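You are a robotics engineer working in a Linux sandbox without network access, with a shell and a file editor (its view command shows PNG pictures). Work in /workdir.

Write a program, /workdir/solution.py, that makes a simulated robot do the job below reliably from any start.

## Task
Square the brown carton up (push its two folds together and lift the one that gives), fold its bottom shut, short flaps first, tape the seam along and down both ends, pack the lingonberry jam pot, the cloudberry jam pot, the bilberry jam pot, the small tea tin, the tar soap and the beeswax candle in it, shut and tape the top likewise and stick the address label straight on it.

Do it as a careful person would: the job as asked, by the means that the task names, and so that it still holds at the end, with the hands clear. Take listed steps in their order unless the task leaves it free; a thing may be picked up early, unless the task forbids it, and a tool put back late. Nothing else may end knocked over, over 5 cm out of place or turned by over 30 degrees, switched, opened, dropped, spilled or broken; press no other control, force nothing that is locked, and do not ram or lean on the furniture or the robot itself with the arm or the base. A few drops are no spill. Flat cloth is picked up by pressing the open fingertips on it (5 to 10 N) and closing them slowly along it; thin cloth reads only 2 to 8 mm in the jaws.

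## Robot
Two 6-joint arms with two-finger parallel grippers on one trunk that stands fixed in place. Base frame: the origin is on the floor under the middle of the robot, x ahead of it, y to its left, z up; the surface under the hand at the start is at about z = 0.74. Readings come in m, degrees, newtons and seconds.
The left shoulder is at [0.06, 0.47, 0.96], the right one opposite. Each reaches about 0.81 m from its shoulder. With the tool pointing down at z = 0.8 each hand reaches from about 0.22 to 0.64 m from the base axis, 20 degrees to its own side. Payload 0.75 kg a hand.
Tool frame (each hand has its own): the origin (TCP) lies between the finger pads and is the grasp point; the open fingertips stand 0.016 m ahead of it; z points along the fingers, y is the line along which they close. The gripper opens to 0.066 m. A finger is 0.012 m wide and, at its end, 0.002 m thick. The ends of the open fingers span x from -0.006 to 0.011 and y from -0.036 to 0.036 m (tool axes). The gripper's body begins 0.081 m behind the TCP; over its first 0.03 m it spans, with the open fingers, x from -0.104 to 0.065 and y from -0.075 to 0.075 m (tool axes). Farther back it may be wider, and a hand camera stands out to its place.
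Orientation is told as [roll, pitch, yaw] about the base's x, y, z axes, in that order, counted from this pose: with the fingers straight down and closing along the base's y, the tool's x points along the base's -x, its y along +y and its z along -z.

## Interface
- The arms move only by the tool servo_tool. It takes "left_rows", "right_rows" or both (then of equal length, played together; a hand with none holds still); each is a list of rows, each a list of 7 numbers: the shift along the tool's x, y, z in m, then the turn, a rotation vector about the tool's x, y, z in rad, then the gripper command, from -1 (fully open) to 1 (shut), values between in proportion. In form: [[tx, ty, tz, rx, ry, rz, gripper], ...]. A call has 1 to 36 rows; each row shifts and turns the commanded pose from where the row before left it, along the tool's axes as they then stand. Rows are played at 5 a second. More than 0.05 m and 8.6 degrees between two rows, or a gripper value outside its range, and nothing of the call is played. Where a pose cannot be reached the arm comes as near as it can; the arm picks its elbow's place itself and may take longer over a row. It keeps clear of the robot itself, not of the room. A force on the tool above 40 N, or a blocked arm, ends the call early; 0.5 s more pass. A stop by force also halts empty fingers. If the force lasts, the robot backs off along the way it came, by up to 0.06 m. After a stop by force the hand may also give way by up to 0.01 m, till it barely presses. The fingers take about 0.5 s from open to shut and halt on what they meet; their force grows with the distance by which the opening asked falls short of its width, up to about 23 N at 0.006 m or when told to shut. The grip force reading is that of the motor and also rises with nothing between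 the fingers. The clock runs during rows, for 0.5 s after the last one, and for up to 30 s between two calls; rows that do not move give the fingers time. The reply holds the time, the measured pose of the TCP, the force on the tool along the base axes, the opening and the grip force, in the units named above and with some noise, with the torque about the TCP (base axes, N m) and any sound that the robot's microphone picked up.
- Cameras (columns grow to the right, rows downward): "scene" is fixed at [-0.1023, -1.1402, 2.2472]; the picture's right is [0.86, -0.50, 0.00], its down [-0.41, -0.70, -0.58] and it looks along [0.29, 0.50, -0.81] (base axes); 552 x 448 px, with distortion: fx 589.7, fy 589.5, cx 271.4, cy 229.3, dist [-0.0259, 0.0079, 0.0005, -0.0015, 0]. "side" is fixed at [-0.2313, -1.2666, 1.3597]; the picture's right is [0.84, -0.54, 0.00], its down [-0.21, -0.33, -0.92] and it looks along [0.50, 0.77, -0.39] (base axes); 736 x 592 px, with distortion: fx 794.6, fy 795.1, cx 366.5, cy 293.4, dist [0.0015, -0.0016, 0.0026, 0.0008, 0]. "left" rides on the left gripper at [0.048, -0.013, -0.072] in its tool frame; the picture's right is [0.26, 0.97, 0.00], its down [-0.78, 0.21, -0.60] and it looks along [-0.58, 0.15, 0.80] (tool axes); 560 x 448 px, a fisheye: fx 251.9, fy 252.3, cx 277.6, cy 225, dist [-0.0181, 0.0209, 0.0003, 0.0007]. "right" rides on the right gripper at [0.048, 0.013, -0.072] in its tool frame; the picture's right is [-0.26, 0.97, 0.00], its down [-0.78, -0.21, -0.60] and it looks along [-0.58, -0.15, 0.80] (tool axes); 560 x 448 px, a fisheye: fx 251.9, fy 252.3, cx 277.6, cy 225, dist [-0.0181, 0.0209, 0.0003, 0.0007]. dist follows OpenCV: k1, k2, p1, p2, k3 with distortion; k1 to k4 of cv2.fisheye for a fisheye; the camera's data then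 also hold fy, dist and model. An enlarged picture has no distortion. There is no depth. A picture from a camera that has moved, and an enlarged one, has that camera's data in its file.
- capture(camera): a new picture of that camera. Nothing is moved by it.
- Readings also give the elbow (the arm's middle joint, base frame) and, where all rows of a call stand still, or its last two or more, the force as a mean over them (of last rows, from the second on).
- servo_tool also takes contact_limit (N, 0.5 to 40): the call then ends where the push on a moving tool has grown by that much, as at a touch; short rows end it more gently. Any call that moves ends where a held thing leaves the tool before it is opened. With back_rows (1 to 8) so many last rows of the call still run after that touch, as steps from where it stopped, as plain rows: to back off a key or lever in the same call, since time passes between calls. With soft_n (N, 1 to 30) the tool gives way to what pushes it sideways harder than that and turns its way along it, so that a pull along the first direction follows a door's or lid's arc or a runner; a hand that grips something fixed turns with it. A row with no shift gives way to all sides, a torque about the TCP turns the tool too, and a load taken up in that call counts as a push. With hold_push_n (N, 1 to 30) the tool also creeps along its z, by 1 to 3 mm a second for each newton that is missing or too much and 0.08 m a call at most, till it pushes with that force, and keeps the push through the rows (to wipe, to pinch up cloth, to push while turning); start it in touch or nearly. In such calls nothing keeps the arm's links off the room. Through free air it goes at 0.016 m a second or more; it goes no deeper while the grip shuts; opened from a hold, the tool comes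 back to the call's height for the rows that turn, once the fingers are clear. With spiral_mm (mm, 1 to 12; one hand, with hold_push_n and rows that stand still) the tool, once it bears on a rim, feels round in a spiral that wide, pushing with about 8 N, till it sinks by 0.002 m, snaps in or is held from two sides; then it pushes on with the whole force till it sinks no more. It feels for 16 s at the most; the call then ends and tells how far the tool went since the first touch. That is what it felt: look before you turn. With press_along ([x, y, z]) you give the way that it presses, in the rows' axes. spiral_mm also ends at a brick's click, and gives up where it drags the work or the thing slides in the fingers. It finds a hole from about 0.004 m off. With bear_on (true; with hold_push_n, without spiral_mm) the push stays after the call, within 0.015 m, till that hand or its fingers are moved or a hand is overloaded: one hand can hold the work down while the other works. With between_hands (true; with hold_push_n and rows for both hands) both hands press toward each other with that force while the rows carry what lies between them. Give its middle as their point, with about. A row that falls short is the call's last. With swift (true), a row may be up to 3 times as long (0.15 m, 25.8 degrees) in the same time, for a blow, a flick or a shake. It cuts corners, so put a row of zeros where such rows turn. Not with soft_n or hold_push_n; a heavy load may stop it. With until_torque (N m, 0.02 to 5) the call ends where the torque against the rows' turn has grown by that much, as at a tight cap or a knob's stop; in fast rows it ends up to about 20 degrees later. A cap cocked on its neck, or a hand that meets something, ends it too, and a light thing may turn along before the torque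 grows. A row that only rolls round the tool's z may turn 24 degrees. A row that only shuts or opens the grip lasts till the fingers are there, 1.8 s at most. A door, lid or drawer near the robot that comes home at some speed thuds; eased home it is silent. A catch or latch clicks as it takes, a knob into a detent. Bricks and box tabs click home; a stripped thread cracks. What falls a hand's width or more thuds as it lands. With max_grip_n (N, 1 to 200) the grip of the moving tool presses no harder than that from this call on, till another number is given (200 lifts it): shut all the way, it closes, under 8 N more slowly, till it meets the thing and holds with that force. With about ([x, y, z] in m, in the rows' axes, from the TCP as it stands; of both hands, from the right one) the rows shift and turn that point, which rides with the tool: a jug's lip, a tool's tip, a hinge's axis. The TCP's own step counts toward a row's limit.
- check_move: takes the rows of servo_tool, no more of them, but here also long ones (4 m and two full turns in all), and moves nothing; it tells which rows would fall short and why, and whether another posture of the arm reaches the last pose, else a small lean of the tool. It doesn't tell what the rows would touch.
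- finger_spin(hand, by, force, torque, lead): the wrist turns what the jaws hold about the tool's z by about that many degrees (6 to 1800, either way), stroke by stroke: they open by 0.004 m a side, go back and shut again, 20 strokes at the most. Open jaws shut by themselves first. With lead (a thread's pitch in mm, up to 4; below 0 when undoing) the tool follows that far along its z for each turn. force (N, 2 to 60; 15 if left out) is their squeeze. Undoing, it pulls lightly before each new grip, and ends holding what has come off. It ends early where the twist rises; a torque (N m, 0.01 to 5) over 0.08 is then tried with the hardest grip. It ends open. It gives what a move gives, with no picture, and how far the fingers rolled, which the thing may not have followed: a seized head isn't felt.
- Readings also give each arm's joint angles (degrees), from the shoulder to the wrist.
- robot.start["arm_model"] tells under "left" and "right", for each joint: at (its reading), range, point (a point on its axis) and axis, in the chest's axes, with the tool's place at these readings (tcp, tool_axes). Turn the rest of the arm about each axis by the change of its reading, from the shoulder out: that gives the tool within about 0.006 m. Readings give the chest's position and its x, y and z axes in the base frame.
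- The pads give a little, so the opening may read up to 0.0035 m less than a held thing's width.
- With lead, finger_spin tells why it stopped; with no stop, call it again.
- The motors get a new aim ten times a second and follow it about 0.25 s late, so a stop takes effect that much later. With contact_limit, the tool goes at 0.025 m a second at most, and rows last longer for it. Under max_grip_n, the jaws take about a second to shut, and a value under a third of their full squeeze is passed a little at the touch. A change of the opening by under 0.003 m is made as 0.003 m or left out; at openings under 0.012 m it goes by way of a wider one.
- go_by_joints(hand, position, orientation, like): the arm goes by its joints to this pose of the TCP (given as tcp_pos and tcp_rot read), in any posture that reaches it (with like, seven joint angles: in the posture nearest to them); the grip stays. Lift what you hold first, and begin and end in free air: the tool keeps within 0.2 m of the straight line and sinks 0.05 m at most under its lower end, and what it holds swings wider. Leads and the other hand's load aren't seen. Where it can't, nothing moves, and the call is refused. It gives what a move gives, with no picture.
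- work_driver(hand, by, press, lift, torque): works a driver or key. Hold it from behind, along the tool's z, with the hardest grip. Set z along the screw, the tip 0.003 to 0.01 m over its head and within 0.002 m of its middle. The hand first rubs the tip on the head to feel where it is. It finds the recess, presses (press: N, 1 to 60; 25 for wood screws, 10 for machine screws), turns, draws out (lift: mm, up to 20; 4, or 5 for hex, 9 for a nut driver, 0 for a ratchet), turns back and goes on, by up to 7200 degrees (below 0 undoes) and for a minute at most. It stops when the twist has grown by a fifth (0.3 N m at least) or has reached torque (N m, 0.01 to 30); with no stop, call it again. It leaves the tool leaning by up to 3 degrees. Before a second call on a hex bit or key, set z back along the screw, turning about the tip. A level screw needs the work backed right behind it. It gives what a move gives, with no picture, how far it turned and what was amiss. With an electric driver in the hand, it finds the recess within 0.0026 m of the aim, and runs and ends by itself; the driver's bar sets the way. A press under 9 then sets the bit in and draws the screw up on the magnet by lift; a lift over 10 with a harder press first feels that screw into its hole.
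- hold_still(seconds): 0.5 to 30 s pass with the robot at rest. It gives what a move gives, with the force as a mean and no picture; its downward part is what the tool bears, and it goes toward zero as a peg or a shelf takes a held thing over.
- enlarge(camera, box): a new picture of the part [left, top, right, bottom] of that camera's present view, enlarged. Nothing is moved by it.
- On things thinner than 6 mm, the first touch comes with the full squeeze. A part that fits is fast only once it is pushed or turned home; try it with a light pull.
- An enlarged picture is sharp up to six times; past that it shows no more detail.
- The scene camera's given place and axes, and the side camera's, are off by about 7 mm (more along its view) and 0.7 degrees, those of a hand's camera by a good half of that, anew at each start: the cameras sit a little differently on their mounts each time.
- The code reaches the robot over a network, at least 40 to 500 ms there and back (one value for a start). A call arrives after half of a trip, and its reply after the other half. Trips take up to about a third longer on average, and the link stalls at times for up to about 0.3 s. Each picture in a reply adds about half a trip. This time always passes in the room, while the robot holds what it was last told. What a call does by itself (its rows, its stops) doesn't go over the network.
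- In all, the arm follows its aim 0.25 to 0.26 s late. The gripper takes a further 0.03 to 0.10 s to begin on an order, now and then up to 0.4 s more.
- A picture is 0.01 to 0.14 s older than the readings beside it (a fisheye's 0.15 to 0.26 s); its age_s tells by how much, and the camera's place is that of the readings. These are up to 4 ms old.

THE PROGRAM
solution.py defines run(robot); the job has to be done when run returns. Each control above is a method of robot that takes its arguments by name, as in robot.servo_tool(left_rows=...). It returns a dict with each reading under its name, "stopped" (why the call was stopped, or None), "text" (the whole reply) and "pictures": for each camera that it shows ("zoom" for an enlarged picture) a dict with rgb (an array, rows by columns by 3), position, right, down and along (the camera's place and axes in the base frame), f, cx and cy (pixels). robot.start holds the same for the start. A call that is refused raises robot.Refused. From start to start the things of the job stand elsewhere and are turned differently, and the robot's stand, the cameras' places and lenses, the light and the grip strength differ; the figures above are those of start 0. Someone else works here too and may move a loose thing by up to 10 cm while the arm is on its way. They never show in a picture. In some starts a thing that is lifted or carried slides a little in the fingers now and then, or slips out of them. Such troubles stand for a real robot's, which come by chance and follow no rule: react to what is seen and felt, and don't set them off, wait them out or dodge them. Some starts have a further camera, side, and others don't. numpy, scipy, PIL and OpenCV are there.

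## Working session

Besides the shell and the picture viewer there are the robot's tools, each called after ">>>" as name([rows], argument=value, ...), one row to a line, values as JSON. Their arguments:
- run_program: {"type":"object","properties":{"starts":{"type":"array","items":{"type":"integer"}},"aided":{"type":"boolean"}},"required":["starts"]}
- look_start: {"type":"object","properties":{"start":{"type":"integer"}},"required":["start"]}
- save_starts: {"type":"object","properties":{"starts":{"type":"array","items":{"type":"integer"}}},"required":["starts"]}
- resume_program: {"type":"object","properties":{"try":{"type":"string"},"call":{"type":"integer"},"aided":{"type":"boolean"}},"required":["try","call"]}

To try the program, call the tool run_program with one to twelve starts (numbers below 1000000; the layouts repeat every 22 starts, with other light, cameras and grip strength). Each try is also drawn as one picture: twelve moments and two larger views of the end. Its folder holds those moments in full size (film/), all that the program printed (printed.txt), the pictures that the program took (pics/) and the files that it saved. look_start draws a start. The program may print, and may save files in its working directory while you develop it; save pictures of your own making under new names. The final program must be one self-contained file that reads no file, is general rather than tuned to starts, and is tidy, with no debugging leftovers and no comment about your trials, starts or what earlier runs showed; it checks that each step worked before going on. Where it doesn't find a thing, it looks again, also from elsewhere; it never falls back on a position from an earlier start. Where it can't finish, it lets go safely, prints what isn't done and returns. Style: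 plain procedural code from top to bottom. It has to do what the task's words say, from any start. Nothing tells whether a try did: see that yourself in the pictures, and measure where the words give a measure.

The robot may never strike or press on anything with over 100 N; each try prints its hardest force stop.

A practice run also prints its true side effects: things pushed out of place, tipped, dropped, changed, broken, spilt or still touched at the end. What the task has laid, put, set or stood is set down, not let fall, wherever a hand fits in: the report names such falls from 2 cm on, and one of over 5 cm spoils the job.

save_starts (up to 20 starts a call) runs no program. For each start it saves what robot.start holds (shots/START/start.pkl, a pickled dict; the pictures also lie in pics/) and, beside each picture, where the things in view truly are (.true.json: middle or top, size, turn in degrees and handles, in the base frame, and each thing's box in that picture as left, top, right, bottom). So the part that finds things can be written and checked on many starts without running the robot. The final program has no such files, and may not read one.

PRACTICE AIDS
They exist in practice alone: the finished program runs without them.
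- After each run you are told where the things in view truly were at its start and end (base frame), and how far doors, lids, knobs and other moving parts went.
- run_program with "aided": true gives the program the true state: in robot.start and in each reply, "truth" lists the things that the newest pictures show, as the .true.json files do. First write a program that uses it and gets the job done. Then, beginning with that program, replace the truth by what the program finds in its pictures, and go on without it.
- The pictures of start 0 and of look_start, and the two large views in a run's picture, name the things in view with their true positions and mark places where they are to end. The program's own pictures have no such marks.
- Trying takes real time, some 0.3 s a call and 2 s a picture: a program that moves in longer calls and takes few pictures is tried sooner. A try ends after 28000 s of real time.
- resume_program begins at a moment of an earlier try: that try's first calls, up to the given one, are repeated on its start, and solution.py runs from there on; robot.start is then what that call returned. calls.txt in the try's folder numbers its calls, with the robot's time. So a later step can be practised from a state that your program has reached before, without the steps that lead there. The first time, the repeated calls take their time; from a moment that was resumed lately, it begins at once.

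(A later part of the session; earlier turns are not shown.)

```bash
cd /workdir && cat src/a_motion.py
```

```text
"""Squares up a flat carton, seals its bottom, packs it, seals its top and labels it."""
import math

import cv2
import numpy as np
from scipy.spatial.transform import Rotation

X, Y, Z = np.eye(3)
HANDS = ('left', 'right')
OPEN, SHUT = -1.0, 1.0
TABLE = 0.74
STRAIGHT_DOWN = np.diag([-1.0, 1.0, -1.0])
SHOULDER = {'left': np.array([0.06, 0.47, 0.96]), 'right': np.array([0.06, -0.47, 0.96])}
UPPER_ARM, FOREARM, WRIST_TO_TCP = 0.3058, 0.3, 0.1997
JOINT_LOW = np.array([-175, -100, -5, -172, -100, -172])
JOINT_HIGH = np.array([175, 68, 160, 172, 122, 172])
JOINT_SIGN = {'left': np.array([-1, 1, 1, -1, 1, -1]), 'right': np.ones(6)}

S = {}  # the robot, its newest readings, what the hands were told and where things were seen


class GiveUp(Exception):
    """A step could not be done."""


# ---------------------------------------------------------------- geometry

def vec(*values):
    return np.array(values, float)


def unit(v):
    return v / np.linalg.norm(v)


def heading(az):
    return vec(math.cos(math.radians(az)), math.sin(math.radians(az)), 0)


def azimuth(v):
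    return float(np.degrees(np.arctan2(v[1], v[0])))


def wrap(angle, period=360):
    return (angle + period / 2) % period - period / 2


def spin(rotvec):
    return cv2.Rodrigues(np.asarray(rotvec, float))[0]


def rotvec_of(R):
    return cv2.Rodrigues(R)[0].ravel()


def turn(axis, degrees):
    return spin(axis * math.radians(degrees))


def pointing(az, pitch=90, roll=0):
    """Tool axes for fingers that point to az, pitch below level. Roll 0 has the hand's camera below them."""
    return turn(Z, az) @ turn(Y, pitch - 90) @ STRAIGHT_DOWN @ turn(Z, -roll)


def grip_for(gap):
    return float(np.clip(1 - gap / 0.033, OPEN, SHUT))


def between(a, b, steps):
    """The poses from a (left out) to b."""
    rv = rotvec_of(a[1].T @ b[1])
    return [(a[0] + (b[0] - a[0]) * k / steps, a[1] @ spin(rv * k / steps)) for k in range(1, steps + 1)]


def steps_for(a, b, length, degrees):
    angle = np.degrees(np.linalg.norm(rotvec_of(a[1].T @ b[1])))
    return max(1, int(np.ceil(max(np.linalg.norm(b[0] - a[0]) / length, angle / degrees) - 1e-6)))


# ---------------------------------------------------------------- the arms

def postures(hand, p, R):
    """The wrist's distance from the shoulder and the two sets of joint angles that reach a pose."""
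    x, y, z = (p - WRIST_TO_TCP * R[:, 2] - SHOULDER[hand]).tolist()
    reach = math.sqrt(x * x + y * y + z * z)
    m = min(max(reach, 0.05), UPPER_ARM + FOREARM - 1e-4)
    waist, rise = math.atan2(y, x), math.atan2(z, math.hypot(x, y))
    lift = rise + math.acos((UPPER_ARM ** 2 + m * m - FOREARM ** 2) / (2 * UPPER_ARM * m))
    slope = math.acos((FOREARM ** 2 + m * m - UPPER_ARM ** 2) / (2 * FOREARM * m)) - rise
    cw, sw, cs, ss = math.cos(waist), math.sin(waist), math.cos(slope), math.sin(slope)
    M = (np.array([[cw * cs, sw * cs, -ss], [-sw, cw, 0], [cw * ss, sw * ss, cs]]) @ R).tolist()
    bend, twist = math.atan2(math.hypot(M[1][2], M[2][2]), M[0][2]), math.atan2(M[1][2], -M[2][2])
    ct, st = math.cos(twist), math.sin(twist)
    roll = math.atan2(math.sin(bend) * M[0][1] + math.cos(bend) * (ct * M[2][1] - st * M[1][1]), ct * M[1][1] + st * M[2][1])
    waist, lift, slope, twist, bend, roll = map(math.degrees, (waist, lift, slope, twist, bend, roll))
    arm = [waist, 78.8 - lift, slope + 11.2 + lift]
    return reach, np.array([arm + [twist, bend, roll], arm + [wrap(twist + 180), -bend, wrap(roll + 180)]])


def ease(reach, q):
    """How far a posture is from the joints' ends, full stretch and a straight wrist, in about degrees."""
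    return min((0.6 - reach) * 500, np.minimum(q - JOINT_LOW, JOINT_HIGH - q).min(), abs(q[4]) - 6)


def ease_along(hand, q, ways):
    """The least ease on the path through ways, for an arm that starts in posture q."""
    least = 90.0
    for a, b in zip([ways[0]] + list(ways), ways):
        for p, R in between(a, b, steps_for(a, b, 0.04, 10)):
            reach, options = postures(hand, p, R)
            changes = wrap(options - q)
            q = q + changes[np.abs(changes).sum(axis=1).argmin()]
            least = min(least, ease(reach, q))
    return least


def best_posture(hand, ways):
    """The ease of a path and the posture to begin it in."""
    now = joints(hand)
    rated = [(ease_along(hand, q, ways), q) for q in postures(hand, *ways[0][:2])[1]]
    return max(rated, key=lambda r: min(r[0], 12) - 0.01 * np.abs(r[1] - now).max())


def call(name, **args):
    reply = getattr(S['robot'], name)(**args)
    if 'left_tcp_pos' in reply:
        S['now'] = reply
    S['heard'] += ' '.join(line for line in reply['text'].split('\n') if line.startswith('heard'))
    return reply


def joints(hand):
    return np.delete(np.array(S['now'][hand + '_joint angles'], float), 2) * JOINT_SIGN[hand]


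def tool(hand):
    """The pose that the tool is read at."""
    R = Rotation.from_euler('xyz', S['now'][hand + '_tcp_rot'], degrees=True).as_matrix()
    return np.array(S['now'][hand + '_tcp_pos'], float), R @ STRAIGHT_DOWN


def gap(hand):
    return S['now'][hand + '_finger_gap']


def reset_aim(hand, p, R):
    S['aim'][hand] = S['told'][hand] = (p, R)
    S['bias'][hand] = np.zeros(6)


def move(left=None, right=None, speed=0.15, rate=38, rest=1, **options):
    """Lead the hands through lists of (position, axes[, grip]). Tells whether they were not stopped."""
    ways = {h: w for h, w in zip(HANDS, (left, right)) if w}
    rows = {h: [] for h in ways}
    for i in range(max(map(len, ways.values()))):
        goals = {}
        for h, w in ways.items():
            p, R, *grip = w[min(i, len(w) - 1)]
            S['aim'][h] = (p, R)
            S['grip'][h] = grip[0] if grip else S['grip'][h]
            goals[h] = (p + S['bias'][h][:3], spin(S['bias'][h][3:]) @ R)
        steps = max(steps_for(S['told'][h], goals[h], speed / 5, rate / 5) for h in ways)
        for h in ways:
            for p, R in between(S['told'][h], goals[h], steps):
                p0, R0 = S['told'][h]
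                rows[h].append([*map(float, R0.T @ (p - p0)), *map(float, rotvec_of(R0.T @ R)), S['grip'][h]])
                S['told'][h] = (p, R)
    for h in ways:
        rows[h] += [[0.0] * 6 + [S['grip'][h]]] * rest
    for i in range(0, max(map(len, rows.values())), 36):
        reply = call('servo_tool', **{h + '_rows': r[i:i + 36] for h, r in rows.items()}, **options)
        if reply['stopped'] or 'out of reach' in reply['text']:
            for h in ways:
                reset_aim(h, *tool(h))
            return False
    return True


def go(hand, *ways, **options):
    return move(**{hand: list(ways)}, **options)


def shift(hand, *offsets, **options):
    """Move the aim by offsets, each counted from where it is now."""
    p, R = S['aim'][hand]
    return go(hand, *[(p + d, R) for d in offsets], **options)


def set_grip(hand, grip, rest=4):
    return go(hand, (*S['aim'][hand], grip), rest=rest)


def trim(hand, free=None, gain=0.85):
    """The joints are soft: from now on, ask for as much more as the tool fell short, except along free."""
    (p, R), (q, Q) = S['aim'][hand], tool(hand)
    short = p - q
    if free is not None:
        short -= free * (short @ free)
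    S['bias'][hand] = S['bias'][hand] + gain * np.r_[short, rotvec_of(R @ Q.T)]


def travel(hand, *ways):
    """Go through free air to the first of ways, in the posture that suits all of them."""
    q = best_posture(hand, ways)[1]
    p, R = ways[0][:2]
    if len(ways[0]) > 2 and ways[0][2] != S['grip'][hand]:
        set_grip(hand, ways[0][2], rest=0)
    rpy = Rotation.from_matrix(R @ STRAIGHT_DOWN).as_euler('xyz', degrees=True)
    try:
        call('go_by_joints', hand=hand, position=p.tolist(), orientation=rpy.tolist(),
             like=np.insert(q * JOINT_SIGN[hand], 2, 0).tolist())
    except S['robot'].Refused:
        raise GiveUp(f'the {hand} arm finds no way')
    reset_aim(hand, p, R)


def begin(robot):
    S.update(robot=robot, now=robot.start, heard='', aim={}, told={}, bias={}, grip={h: OPEN for h in HANDS})
    for hand in HANDS:
        reset_aim(hand, *tool(hand))
```

```bash
cd /workdir && cat src/d_carton.py
```

```text
# ---------------------------------------------------------------- squaring the carton up

LONG, SHORT, FLAP = 0.107, 0.0765, 0.075  # half length, half width, a flap's depth
HIGH, LOW = 0.172, 0.099  # the upper creases over the table: standing on open flaps, standing on its bottom


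def axes_of(az):
    return heading(az), heading(az + 90)


def sloping(direction, degrees):
    return np.cos(np.radians(degrees)) * direction + np.sin(np.radians(degrees)) * Z


def tip_at(point, R, grip=OPEN):
    return point - 0.016 * R[:, 2], R, grip


def tip(hand):
    p, R = tool(hand)
    return p + 0.016 * R[:, 2]


def raised(pose, by):
    return (pose[0] + by * Z, *pose[1:])


def lift_off(hand, by=0.1):
    shift(hand, by * Z)


def touch_down(hand, pose):
    """Lower the fingertips till something stops them. Tells how far above the pose to aim for a bare touch."""
    go(hand, raised(pose, 0.027))
    trim(hand)
    lags = []
    for height in np.arange(0.012, -0.017, -0.004):
        if not go(hand, raised(pose, height), speed=0.05):
            return tool(hand)[0][2] - pose[0][2]
        lags.append(tool(hand)[0][2] - S['aim'][hand][0][2])
        if lags[-1] > lags[0] + 0.004:
            break
    return height + lags[-1] - lags[0]


def drag_flat_carton(goal):
    """Press the fingertips on the flat carton and slide it till its middle is at a place."""
    O, az = S['carton']
    start = O + 0.075 * heading(az)
    paths = [[tip_at(point + height * Z, pointing(a)) for point, height in ((start, 0.09), (start, 0.012), (goal, 0.012))]
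             for a in az + vec(90, 0, -90, 180)]
    above, first, last = max(paths, key=lambda path: min(best_posture('right', path)[0], 20))
    travel('right', above, first, last)
    level = touch_down('right', first) - 0.002
    for _ in range(2):
        if go('right', raised(last, level), hold_push_n=6, speed=0.07, rest=2):
            trim('right', free=Z)
    go('right', (tool('right')[0] + 0.1 * Z - S['bias']['right'][:3], last[1]))
    S['carton'] = (O + goal - start, az)


def swing_flat_carton(by, goal):
    """Turn the flat carton by pushing its edge near the end that also brings its middle nearer to a place."""
    O, az = S['carton']
    ex, ey = axes_of(az)
    middle, blocks, plans = O + 0.075 * ex, obstacles()[:-1], []
    for end in (1, -1):
        pivot = middle - 0.1 * end * ex
        arm = 0.25 * end * ex - 0.13 * end * np.sign(by) * ey
        points = [pivot + turn(Z, a) @ arm + 0.003 * Z for a in np.linspace(-5 * np.sign(by), by, 5)]
        after = pivot + turn(Z, by) @ (O - pivot)
        miss = np.linalg.norm(after + 0.075 * heading(az + by) - goal)
        for pitch in (90, 75, 60):
            R = pointing(azimuth(points[2] - SHOULDER['right']), pitch)
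            path = [tip_at(point, R, SHUT) for point in [points[0] + 0.1 * Z] + points]
            room = min(room_for(pose, blocks) for pose in path)
            plans.append((min(best_posture('right', path)[0], 3) / 10 + 10 * min(room, 0.015) - miss + pitch / 1e4, path, after))
    _, path, after = max(plans, key=lambda plan: plan[0])
    travel('right', *path)
    go('right', raised(path[1], 0.02))
    trim('right')
    go('right', *path[1:], speed=0.06)
    go('right', raised(path[-2], 0.1))
    S['carton'] = (after, az + by)


def place_carton():
    """Bring the flat carton to where both hands reach its folds."""
    P, pop_az = S['pop place']
    goal = P + 0.075 * heading(pop_az)
    for _ in range(10):
        find_carton()
        O, az = S['carton']
        miss, askew = np.linalg.norm(O + 0.075 * heading(az) - goal), wrap(pop_az - az)
        if miss > (0.07 if abs(askew) > 7 else 0.022):
            drag_flat_carton(goal)
        elif abs(askew) > 7:
            swing_flat_carton(float(np.clip(askew, -30, 30)), goal)
        else:
            return
    raise GiveUp('the carton could not be brought within reach')


def pop_open(height):
    """Push the two folds together and lift the right one till the carton gives. Tells whether it did.

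    It gives only where the fingertips' corners meet the folds near their creases."""
    O, az = S['carton']
    ex, R = heading(az), pointing(az + 180, 77)
    stop, start = tip_at(O - 0.122 * ex, pointing(az, 55, 90), SHUT), tip_at(O + 0.277 * ex, R, 0.5)
    travel('left', raised(stop, 0.1), stop, tip_at(O - 0.13 * ex, pointing(az, 44)))
    go('left', raised(stop, touch_down('left', stop) - 0.007))
    travel('right', raised(start, 0.1), start, *[fold_pose(O, az, angle, 0) for angle in (20, 90, 135)])
    level = touch_down('right', start) + height
    go('right', raised(start, level + 0.02), raised(start, level), speed=0.05)

    def toward(length, rise):
        foot = O + ((tip('left') - O) @ ex) * ex + ((tip('left') - O) @ heading(az + 90) * 0.5) * heading(az + 90)
        return tip_at(foot + level * Z + length * sloping(ex, rise), R, 0.5)

    def span():
        return np.linalg.norm(tip('right') - tip('left'))

    go('right', toward(0.337, 0), speed=0.05)
    flat, gave = span(), False
    for length, rise in ((0.337, 11), (0.327, 12), (0.318, 12), (0.31, 12)) if flat > 0.352 else ():
        if not go('right', toward(length, rise), speed=0.05, rest=3):
            break
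        gave = span() < flat - 0.004
        if gave:
            go('right', toward(0.312, 17), speed=0.04, rest=8)
            break
    S['carton'] = (O + ((tip('left') - O) @ ex + 0.108) * ex, az)
    go('right', toward(0.35, 9), toward(0.39, 6), speed=0.05)
    shift('left', 0.03 * Z - 0.02 * ex)
    return gave


def fold_pose(O, az, angle, squeeze):
    """The right fingers' sides on the free fold, with the side walls at an angle to the table."""
    ex = heading(az)
    R = pointing(az + 180, 90 + np.interp(angle, [12, 50, 70, 90, 125, 150], [-13, 4, 15, 38, 38, 25]))
    touch = vec(-0.009, 0, 0) - np.interp(angle, [55, 85], [0.02, 0]) * vec(0.32, 0, 1)
    return O + 0.106 * ex + 0.005 * Z + (0.15 - squeeze) * sloping(ex, angle) - R @ touch, R, OPEN


def fold_over():
    """Fold the walls well past square, so that they spring back to it."""
    O, az = S['carton']
    ex = heading(az)
    stop = tip_at(O - 0.116 * ex, pointing(az, 44))
    go('left', raised(stop, 0.03))
    go('left', raised(stop, touch_down('left', stop) - 0.006))
    go('right', fold_pose(O, az, 16, -0.03))
    for angle in (18, 24, 32, 42, 52, 62, 72, 82):
        trim('right', gain=0.7)
        O = O + ((tip('left') - O) @ ex + 0.109) * ex
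        go('right', fold_pose(O, az, angle - 4, 0), fold_pose(O, az, angle, 0), speed=0.06)
        peek_carton()
    S['carton'], S['bias']['right'] = (O, az), S['bias']['right'] * 0.3
    go('right', fold_pose(O, az, 90, 0.01), fold_pose(O, az, 94, 0.016), speed=0.06)
    shift('left', 0.06 * Z - 0.13 * ex, 0.16 * Z - 0.15 * ex)
    S['bias']['right'] = np.zeros(6)
    go('right', *[fold_pose(O, az, a, 0.014) for a in range(95, 121, 5)],
       *[fold_pose(O, az, a, 0.01) for a in (125, 130, 135, 138)], speed=0.06, rest=25)
    peek_carton()
    go('right', *[fold_pose(O, az, a, 0.002) for a in range(135, 80, -10)], speed=0.07, rest=0)
    shift('right', 0.02 * (Z + ex), 0.08 * (Z + ex))


def stand_up(c, box_az):
    """Pinch the upper wall of the lying tube through its bottom end and stand the tube bottom up."""
    O, az = S['carton']
    ex, ey = axes_of(az)
    pinch = (O + 0.153 * sloping(ex, S['wall angle']) + 0.002 * Z - 0.052 * ey, pointing(az + 90, 0, 90))
    before = (pinch[0] - 0.105 * ey + 0.008 * Z, pointing(az + 90, 12, 90), OPEN)
    put = (c - SHORT * heading(box_az + 90) + (HIGH + 0.003) * Z, pointing(box_az))
    carry = [raised(pinch, 0.11), (put[0] + vec(0.05, -0.05, 0.1), pointing(az + 90, 90, 90)), raised(put, 0.04)]
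    travel('right', raised(before, 0.08), before, pinch, *carry, put)
    go('right', before)
    trim('right')
    go('right', (pinch[0] - 0.06 * ey + 0.004 * Z, pointing(az + 90, 8, 90)), pinch, speed=0.08)
    set_grip('right', SHUT)
    held = go('right', *carry, speed=0.1, rate=30)
    if held:
        trim('right', free=Z)
        go('right', raised(put, -0.004), speed=0.04)
    set_grip('right', -0.2)
    lift_off('right', 0.14)
    S['box'] = (c, box_az)


# ---------------------------------------------------------------- shutting the flaps

LOWER_TIP, UPPER_TIP, UNDER_TIP = vec(0.002, 0.036, 0.016), vec(0.002, -0.035, 0.016), vec(-0.004, 0, 0.016)


def on_flap(crease, inward, angle, r):
    """The point r from the crease on the outside of a flap that is folded in by angle."""
    return crease + r * sloping(inward, 90 - angle) + 0.002 * np.sin(np.radians(angle)) * sloping(inward, 180 - angle)


def far_flap_pose(crease, inward, angle, lift):
    """The lower finger draws the far short flap toward the robot."""
    R = pointing(azimuth(-inward), np.interp(angle, [60, 105], [36, 64]), 90)
    point = on_flap(crease, inward, angle, np.interp(angle, [25, 55], [FLAP, 0.058]))
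    return point - np.interp(angle, [15, 50], [0.018, 0]) * sloping(inward, 13) + lift * Z - R @ LOWER_TIP, R, OPEN


def near_flap_pose(crease, inward, angle, lift):
    """The lower finger's back lies on the near short flap's edge."""
    pitch = np.interp(angle, [45, 60, 75], [12, 30, 44])
    R = turn(inward, np.interp(angle, [30, 70], [0, 16])) @ pointing(azimuth(inward), pitch, 90)
    over = np.interp(angle, [0, 40], [0.035, 0.048]) * sloping(inward, 21 - pitch)
    return on_flap(crease, inward, angle, FLAP) + over + lift * Z - R @ LOWER_TIP, R, OPEN


def short_flaps_pose(crease, inward, angle, lift):
    """The upper fingertip presses the far short flap while the lower finger keeps the near one down."""
    R = turn(-inward, 16) @ pointing(azimuth(-inward), np.interp(angle - lift * 1000, [35, 60, 90], [45, 50, 60]), 90)
    return on_flap(crease, inward, angle, 0.048) + lift * Z - R @ UPPER_TIP, R, OPEN


def long_flap_pose(crease, inward, angle, lift, over, yaw=0):
    """The shut fingers lie on a long flap's edge and reach over it."""
    d, pitch = turn(Z, yaw) @ inward, np.interp(angle, [55, 90], [10, 26])
    R = pointing(azimuth(d), pitch, 180)
    over = over / (d @ inward) * sloping(d, 20 - pitch)
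    return on_flap(crease, inward, angle, FLAP) + over + lift * Z - R @ UNDER_TIP, R, SHUT


def lid_pose(height, along, over, lift):
    """The left fingertips press the shut flaps, over beyond the seam."""
    c, az = S['box']
    R = pointing(az - 80, np.interp(lift, [0, 0.04], [25, 21]), 180)
    return c + along * heading(az) + over * heading(az - 80) + (height + lift) * Z - R @ UNDER_TIP, R, SHUT


def fold_far_flap(height):
    c, az = S['box']
    e, f = axes_of(az)
    crease = c + LONG * e + 0.012 * f + (height - 0.004) * Z
    steps = [(0, 0.06), (0, 0.015)] + [(a, -0.007) for a in range(0, 101, 10)] + [(80, 0), (60, 0.005), (55, 0.06)]
    path = [far_flap_pose(crease, -e, *step) for step in steps]
    travel('right', *path)
    go('right', path[1])
    go('right', *path[2:-3], speed=0.04)
    go('right', *path[-3:], speed=0.07)


def fold_near_and_left_flaps(height):
    """The right hand holds both short flaps down till the left long flap lies over them."""
    c, az = S['box']
    e, f = axes_of(az)
    near, far = (c + s * LONG * e + 0.012 * f + (height - 0.004) * Z for s in (-1, 1))

    def left(angle, lift, over=0.017):
        crease = c + SHORT * f + np.interp(angle, [40, 85], [0.075, -0.06]) * e + height * Z
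        return long_flap_pose(crease, -f, angle, lift, over, np.interp(angle, [45, 90], [2, 10]))

    long_path = [left(0, 0.06), left(0, 0.015)] + [left(a, -0.007) for a in (0, 10, 20, 30, 35, 45, 55, 65, 75, 85, 90)]
    travel('left', (long_path[0][0] + 0.08 * f, *long_path[0][1:]), *long_path)
    path = [near_flap_pose(near, e, *step) for step in [(0, 0.06), (0, 0.015)] + [(a, -0.007) for a in range(0, 71, 10)]]
    path += [short_flaps_pose(far, -e, *step) for step in ((55, 0.02), (55, 0), (70, -0.003), (80, -0.005), (90, -0.005))]
    travel('right', *path)
    go('right', path[1])
    go('right', *path[2:], speed=0.04)
    peek(height)
    go('left', *long_path[:2])
    go('left', *long_path[2:7], speed=0.03)
    shift('right', 0.04 * Z - 0.008 * f, speed=0.05, rest=0)
    shift('right', 0.09 * Z - 0.025 * f, 0.12 * Z - 0.145 * f, rest=0)
    peek(height)
    go('left', *long_path[7:], lid_pose(height, -0.06, -0.025, -0.012), speed=0.05)


def fold_right_flap(height):
    """Fold the last flap and hand both long flaps over to the left fingertips."""
    c, az = S['box']
    e, f = axes_of(az)
    crease = c - SHORT * f + 0.06 * e + height * Z
    steps = [(0, 0.06), (0, 0.015)] + [(a, -0.007) for a in range(0, 91, 10)]
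    path = [long_flap_pose(crease, f, *step, 0.025) for step in steps]
    travel('right', (path[0][0] - 0.04 * f, *path[0][1:]), *path)
    go('right', *path[:2])
    go('right', *path[2:], speed=0.04)
    peek(height)
    go('left', lid_pose(height, -0.06, -0.025, 0.035), lid_pose(height, -0.065, 0.02, 0.035), lid_pose(height, -0.065, 0.02, 0.015))
    go('left', lid_pose(height, -0.065, 0.02, -0.015), speed=0.04)
    shift('right', 0.06 * Z, 0.12 * Z - 0.1 * f)


def shut_flaps(height):
    find_box(height, 'open')
    fold_far_flap(height)
    find_box(height, 'far')
    fold_near_and_left_flaps(height)
    find_box(height, 'left')
    fold_right_flap(height)
    find_box(height, 'held')
```

```bash
cd /workdir && cat src/c_goods.py
```

```text
# ---------------------------------------------------------------- handling the goods

GOODS = {  # height and width in the fingers
    'lingonberry jam pot': (0.063, 0.048), 'cloudberry jam pot': (0.063, 0.048), 'bilberry jam pot': (0.063, 0.048),
    'small tea tin': (0.068, 0.05), 'tar soap': (0.026, 0.044), 'beeswax candle': (0.058, 0.042)}
SOAP = 'tar soap'


def hand_outline(opening):
    """Points on the hand, in the tool's axes."""
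    points = []
    for z, x0, x1, y in ((0.016, -0.005, 0.009, 0.003), (-0.005, -0.011, 0.015, 0.012), (-0.026, -0.018, 0.022, 0.021),
                         (-0.047, -0.025, 0.028, 0.029)):
        points += [(x, s * (y + opening / 2), z) for x in (x0, x1) for s in (-1, 1)]
    points += [(x, y, z) for x in (-0.035, 0.027) for y in np.linspace(-0.075, 0.075, 5) for z in (-0.068, -0.1)]
    for x, z in ((0.065, -0.066), (0.065, -0.088), (-0.064, -0.113), (-0.102, -0.096), (-0.112, -0.13)):
        points += [(x, y, z) for y in (-0.023, 0.023)]
    points += [(x, y, z) for x, y in ((0.032, 0), (-0.032, 0), (0, 0.032), (0, -0.032)) for z in (-0.13, -0.17, -0.21)]
    return np.array(points)


HAND_OUTLINE = {OPEN: hand_outline(0.066), SHUT: hand_outline(0)}


def block(centre, az, length, width, rounding, height):
    """An upright block: half its length and width, grown by rounding."""
    return vec(centre[0], centre[1], az, length, width, rounding, TABLE + height)


def good_block(name):
    centre, az = S['goods'][name]
    height, width = GOODS[name]
    return block(centre, az, 0.033, 0.022, 0, height) if name == SOAP else block(centre, 0, 0, 0, width / 2, height)


def fixtures():
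    """The gun, the label on its feeder, the robot's stand and the leaning sheet."""
    (gun, gun_az), (label, label_az), (sheet, sheet_az) = S['gun'], S['label'], S['sheet']
    blocks = [block(gun + 0.033 * heading(gun_az), 0, 0, 0, 0.056, 0.058), block(gun, gun_az, 0.155, 0.04, 0, 0.05),
              block(label + 0.026 * heading(label_az), label_az, 0.06, 0.06, 0, 0.076),
              block(label, label_az, 0.057, 0.038, 0, 0.076), block(vec(-0.13, 0), 0, 0.3, 0.7, 0, 0.093)]
    return blocks + [block(sheet + (0.2 + 0.5 * h) * heading(sheet_az), sheet_az, 0.2, 0.22, 0, h + 0.04)
                     for h in np.arange(0, 0.3, 0.04)]


def obstacles(but=None):
    """All that stands on the table; the carton comes last."""
    blocks = fixtures() + [good_block(name) for name in S['goods'] if name != but]
    if 'box' in S:
        return blocks + [block(*S['box'], LONG + 0.005, SHORT + 0.005, 0, LOW + FLAP)]
    O, az = S['carton']
    return blocks + [block(O + 0.075 * heading(az), az, 0.182, 0.123, 0, 0.014)]


def clearance(points, blocks):
    """How far each point is from the nearest block."""
    B = np.array(blocks)
    d = points[:, None, :2] - B[:, :2]
    cos, sin = np.cos(np.radians(B[:, 2])), np.sin(np.radians(B[:, 2]))
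    u, v = np.abs(d[..., 0] * cos + d[..., 1] * sin) - B[:, 3], np.abs(d[..., 1] * cos - d[..., 0] * sin) - B[:, 4]
    flat = np.hypot(np.maximum(u, 0), np.maximum(v, 0)) + np.minimum(np.maximum(u, v), 0) - B[:, 5]
    return np.maximum(flat, points[:, None, 2] - B[:, 6]).min(axis=1)


def room_for(pose, blocks):
    return clearance(HAND_OUTLINE[SHUT if SHUT in pose[2:] else OPEN] @ pose[1].T + pose[0], blocks).min()


def grasps(hand, name, centre, az, tilt, depth, slack=0):
    """The ways to hold a good that stands at a place, best first. The jaws may be askew on the soap by slack."""
    blocks, found = obstacles(but=name), []
    turns = [(a, 0) for a in range(-180, 180, 15)]
    if name == SOAP and az is not None:
        turns = [(az + half + askew, askew) for half in (0, 180) for askew in range(-slack, slack + 1, 8)]
    for a, askew in turns:
        pose = (centre + (GOODS[name][0] - depth) * Z, pointing(a, 90 - tilt))
        easy = min(max(ease(reach, q) for q in qs) for reach, qs in (postures(hand, *raised(pose, h)) for h in (0, 0.07)))
        room = room_for(pose, blocks) if easy > 2 else 0
        if room > 0.007:
            found.append((min(room, 0.035) + 0.0005 * (min(easy, 25) - abs(askew)), pose))
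    return sorted(found, key=lambda g: -g[0])


def carry_path(name, first, last):
    """The lowest clear way from one grasp to another."""
    blocks = obstacles(but=name)
    for height in (0.025, 0.055, 0.115, 0.22):
        path = [raised(first, height), *between(raised(first, height), raised(last, height), 24)]
        feet = np.array([p * vec(1, 1, 0) + (TABLE + height + 0.008) * Z for p, R in path[1:-1]])
        if clearance(feet, blocks).min() > 0.045 and min(room_for(pose, blocks) for pose in path[3:-3]) > 0.02:
            break
    return [first, path[0], path[12], path[-1], last]


def plan_shift(name, spots, usable=lambda centre, az: True):
    """A hand and a path that take a good to the first of the spots that will do."""
    centre, az = S['goods'][name]
    depths = {tilt: 0.003 + tilt / 9000 if name == SOAP else 0.012 + tilt / 9000 for tilt in (0, 15, 30, 45, 60)}
    picks = {(h, t): grasps(h, name, centre, az, t, depths[t], 24)[:4] for t in depths for h in HANDS}
    for spot in spots:
        plans = []
        for (hand, tilt), options in picks.items():
            puts = grasps(hand, name, spot, None, tilt, depths[tilt]) if options else []
            plans += [(min(a[0], b[0]) + 0.2 * max(a[0], b[0]) - 0.0003 * tilt - 0.001 * steps_for(a[1], b[1], 1, 20), hand, a[1], b[1])
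                      for a in options for b in puts]
        for _, hand, first, last in sorted(plans, key=lambda plan: -plan[0])[:25]:
            if usable(spot, azimuth(last[1][:, 1]) - 90):
                path = carry_path(name, first, last)
                if best_posture(hand, [hover(first)] + path)[0] > 1:
                    return hand, path
    return None


def hover(grasp, distance=0.17):
    """The pose from which the hand comes down to a grasp."""
    p, R = grasp[:2]
    return p + distance * unit(Z - R[:, 2]), R, OPEN


def park(hand):
    """Take a hand out of the other one's way."""
    pose = (SHOULDER[hand] + vec(0.3, -0.15 if hand == 'left' else 0.0, 0.1), STRAIGHT_DOWN, OPEN)
    if np.linalg.norm(tool(hand)[0] - pose[0]) > 0.03:
        travel(hand, pose)


def pick_up(hand, name, path):
    """Look at a good from close by and grip it. Tells whether it is in the hand."""
    park('left' if hand == 'right' else 'right')
    before, before_az = S['goods'][name]
    p, R = path[0]
    travel(hand, hover(path[0]), *path)
    go(hand, hover(path[0], 0.09))
    find_good(hand, name)
    centre, az = S['goods'].get(name, (None, None))
    if centre is None or np.linalg.norm(centre - before) > 0.03 or (name == SOAP and abs(wrap(az - before_az, 180)) > 20):
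        lift_off(hand)
        return False
    pose = (p + centre - before, turn(Z, wrap(az - before_az, 180) if name == SOAP else 0) @ R)
    go(hand, hover(pose, 0.04))
    trim(hand)
    go(hand, pose, speed=0.08)
    set_grip(hand, SHUT, rest=5)
    if abs(gap(hand) - GOODS[name][1]) < 0.007:
        return True
    set_grip(hand, OPEN)
    lift_off(hand)
    return False


def back_off(hand, name):
    """Draw the open hand back from a good and see where that stands."""
    pose = S['aim'][hand]
    go(hand, hover(pose, 0.09))
    find_good(hand, name)
    go(hand, hover(pose))


def holding(hand, name):
    return abs(gap(hand) - GOODS[name][1]) < 0.007


def lift_good(hand, name, pose):
    if not go(hand, pose, speed=0.1) or not holding(hand, name):
        return False
    trim(hand, gain=0.6)
    return True


def shift_good(name, spots, usable=lambda centre, az: True):
    """Try to set a good down at another spot on the table."""
    plan = plan_shift(name, spots, usable)
    if plan is None:
        raise GiveUp(f'no way to move the {name}')
    hand, path = plan
    if not pick_up(hand, name, path):
        return
    put = path[-1]
    if lift_good(hand, name, path[1]) and go(hand, *path[2:-1], raised(put, 0.02), speed=0.13) and holding(hand, name):
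        trim(hand)
        go(hand, put, speed=0.05)
        S['goods'][name] = (put[0] * vec(1, 1, 0) + TABLE * Z, azimuth(put[1][:, 1]) - 90)
    set_grip(hand, OPEN, rest=3)
    back_off(hand, name)


def free_spots(name, keep_out=()):
    """The places on the table where a good could stand with room for the fingers."""
    spots = S['table']
    spots = spots[clearance(spots, obstacles(but=name)) > 0.052]
    return spots[clearance(spots, keep_out) > 0.028] if len(keep_out) else spots


def work_area():
    """What the hands and the carton sweep over till the box is packed."""
    (O, az), (P, pop_az), (W, box_az) = S['carton'], S['pop place'], S['box place']
    start, goal, askew = O + 0.075 * heading(az), P + 0.075 * heading(pop_az), wrap(az - pop_az)
    margin = np.interp(abs(askew), [7, 30], [0.01, 0.04])
    zones = [block(start + s * (goal - start), az, 0.19, 0.13, 0, 1) for s in np.linspace(0.2, 1, 5)]
    zones += [block(goal, pop_az + s * askew, 0.18, 0.123, margin, 1) for s in np.linspace(0, 1, 6)]
    return zones + [block(P + 0.055 * heading(pop_az), pop_az, 0.325, 0.085, 0, 1),
                    block(P - 0.2 * heading(pop_az + 90), pop_az, 0.1, 0.2, 0, 1),
                    block(W - 0.07 * heading(box_az + 90), box_az, 0.085, 0.32, 0, 1),
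                    block(W - 0.07 * heading(box_az + 90), box_az, LONG + 0.05, SHORT + 0.12, 0, 1)]


def clear_work_area():
    for _ in range(14):
        zones = work_area()
        blocking = [name for name, (centre, _) in S['goods'].items() if clearance(centre[None], zones)[0] < 0.018]
        if not blocking:
            return
        for name in sorted(blocking, key=lambda n: -S['goods'][n][0][1]):
            spots = free_spots(name, zones)
            room = np.minimum(clearance(spots, obstacles(but=name)), 0.08)
            out_of_reach = np.linalg.norm((spots - SHOULDER['right'])[:, :2], axis=1) > 0.58
            order = np.argsort(0.4 * np.linalg.norm(spots - S['goods'][name][0], axis=1) - 4 * room + 0.3 * out_of_reach)
            spots = spots[np.r_[order[:3], order[3::8]]]
            if plan_shift(name, spots):
                shift_good(name, spots)
                break
        else:
            break
    raise GiveUp('the goods could not be moved out of the way')


# ---------------------------------------------------------------- packing

SLOTS = dict(zip(GOODS, ((1, -1), (-1, -1), (1, 1), (-1, 1), (0, -1), (0, 1))))  # along and across the box


def packing_hold(name):
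    """The lean that lifts the hand's camera bracket over the flaps, and how deep the fingers reach down the good."""
    return (28, -0.004) if name == SOAP else (12, 0.003)


def plan_packing(name, centre, az):
    """The right hand's path that takes a good into its slot. The hand rolls to reach into the corners."""
    c, box_az = S['box']
    e, f = axes_of(box_az)
    (along, across), (tilt, depth) = SLOTS[name], packing_hold(name)
    hold = GOODS[name][0] - depth
    level = pointing(box_az + 90 * across, 90 - tilt)
    R = turn(f, -20 * along) @ level
    slot = c + 0.048 * along * e + 0.034 * across * f + (0.022 + 0.94 * hold if along else 0.013 + hold) * Z
    entry = slot * vec(1, 1, 0) - 0.008 * across * f - 0.008 * along * e + (TABLE + LOW + FLAP + 0.025 + hold) * Z
    for _, first in grasps('right', name, centre, az, tilt, depth)[:8]:
        top = hover(first, (entry[2] - first[0][2]) * 0.98)[:2]
        a0 = azimuth(first[1][:, 1]) - 90
        for swing in sorted(wrap(box_az + 90 * across - a0) + vec(0, -360, 360), key=abs)[:2]:
            way = [(top[0] + s * (entry - top[0]), pointing(a0 + s * swing, 90 - tilt)) for s in (0.25, 0.5, 0.75, 1)]
            path = [first, raised(first, 0.03), top, *way, (entry, R), (entry * vec(1, 1, 0) + (slot[2] + 0.03) * Z, R), (slot, R)]
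            if best_posture('right', path)[0] > 1:
                return path
    return None


def pack_good(name, path):
    if not pick_up('right', name, path):
        return
    if lift_good('right', name, path[1]) and go('right', *path[2:-2], speed=0.15) and holding('right', name):
        trim('right', free=Z)
        go('right', path[-2], speed=0.1)
        trim('right')
        go('right', path[-1], speed=0.05)
        set_grip('right', grip_for(GOODS[name][1] + 0.01), rest=3)
        peek(LOW)
        go('right', path[-2], raised(path[-3], 0.02), speed=0.1)
        del S['goods'][name]
    set_grip('right', OPEN, rest=0)


def pack():
    for name in GOODS:
        for _ in range(6):
            if name not in S['goods']:
                break
            path = plan_packing(name, *S['goods'][name])
            if path:
                pack_good(name, path)
                find_box(LOW, 'packing')
                continue
            spots = free_spots(name, [block(*S['box'], LONG + 0.05, SHORT + 0.08, 0, 1)])
            spots = spots[np.argsort(np.linalg.norm(spots[:, :2] - vec(0.36, -0.01), axis=1))[:40]]
            shift_good(name, spots, lambda centre, az: plan_packing(name, centre, az) is not None)
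        else:
            raise GiveUp(f'the {name} is not packed')


def choose_places():
    """Where the carton is popped open and where the box stands: in both arms' reach and clear of what must stay."""
    edge, gun_y = S['table'][:, 0].min() - 0.035, S['gun'][0][1]
    fixed, y = fixtures(), max(-0.18, gun_y + 0.4)
    far_edge = np.array([(0.123, s, TABLE) for s in np.arange(-0.27, 0.13, 0.02)])
    for x in np.arange(max(0.43, edge + 0.14), 0.38, -0.01):
        if clearance(far_edge + vec(x, y, 0), fixed).min() > 0.035:
            break
    S['pop place'] = (vec(x, y, TABLE), -87.0)
    for x in np.arange(max(0.37, edge + 0.112), edge + 0.11, -0.01):
        if clearance(vec(x + 0.14, -0.125, TABLE)[None], fixed)[0] > 0.05:
            break
    S['box place'] = (vec(x, -0.12, TABLE), -2.0)
    S['packing place'] = (vec(max(0.37, x), -0.25, TABLE), -2.0)
```

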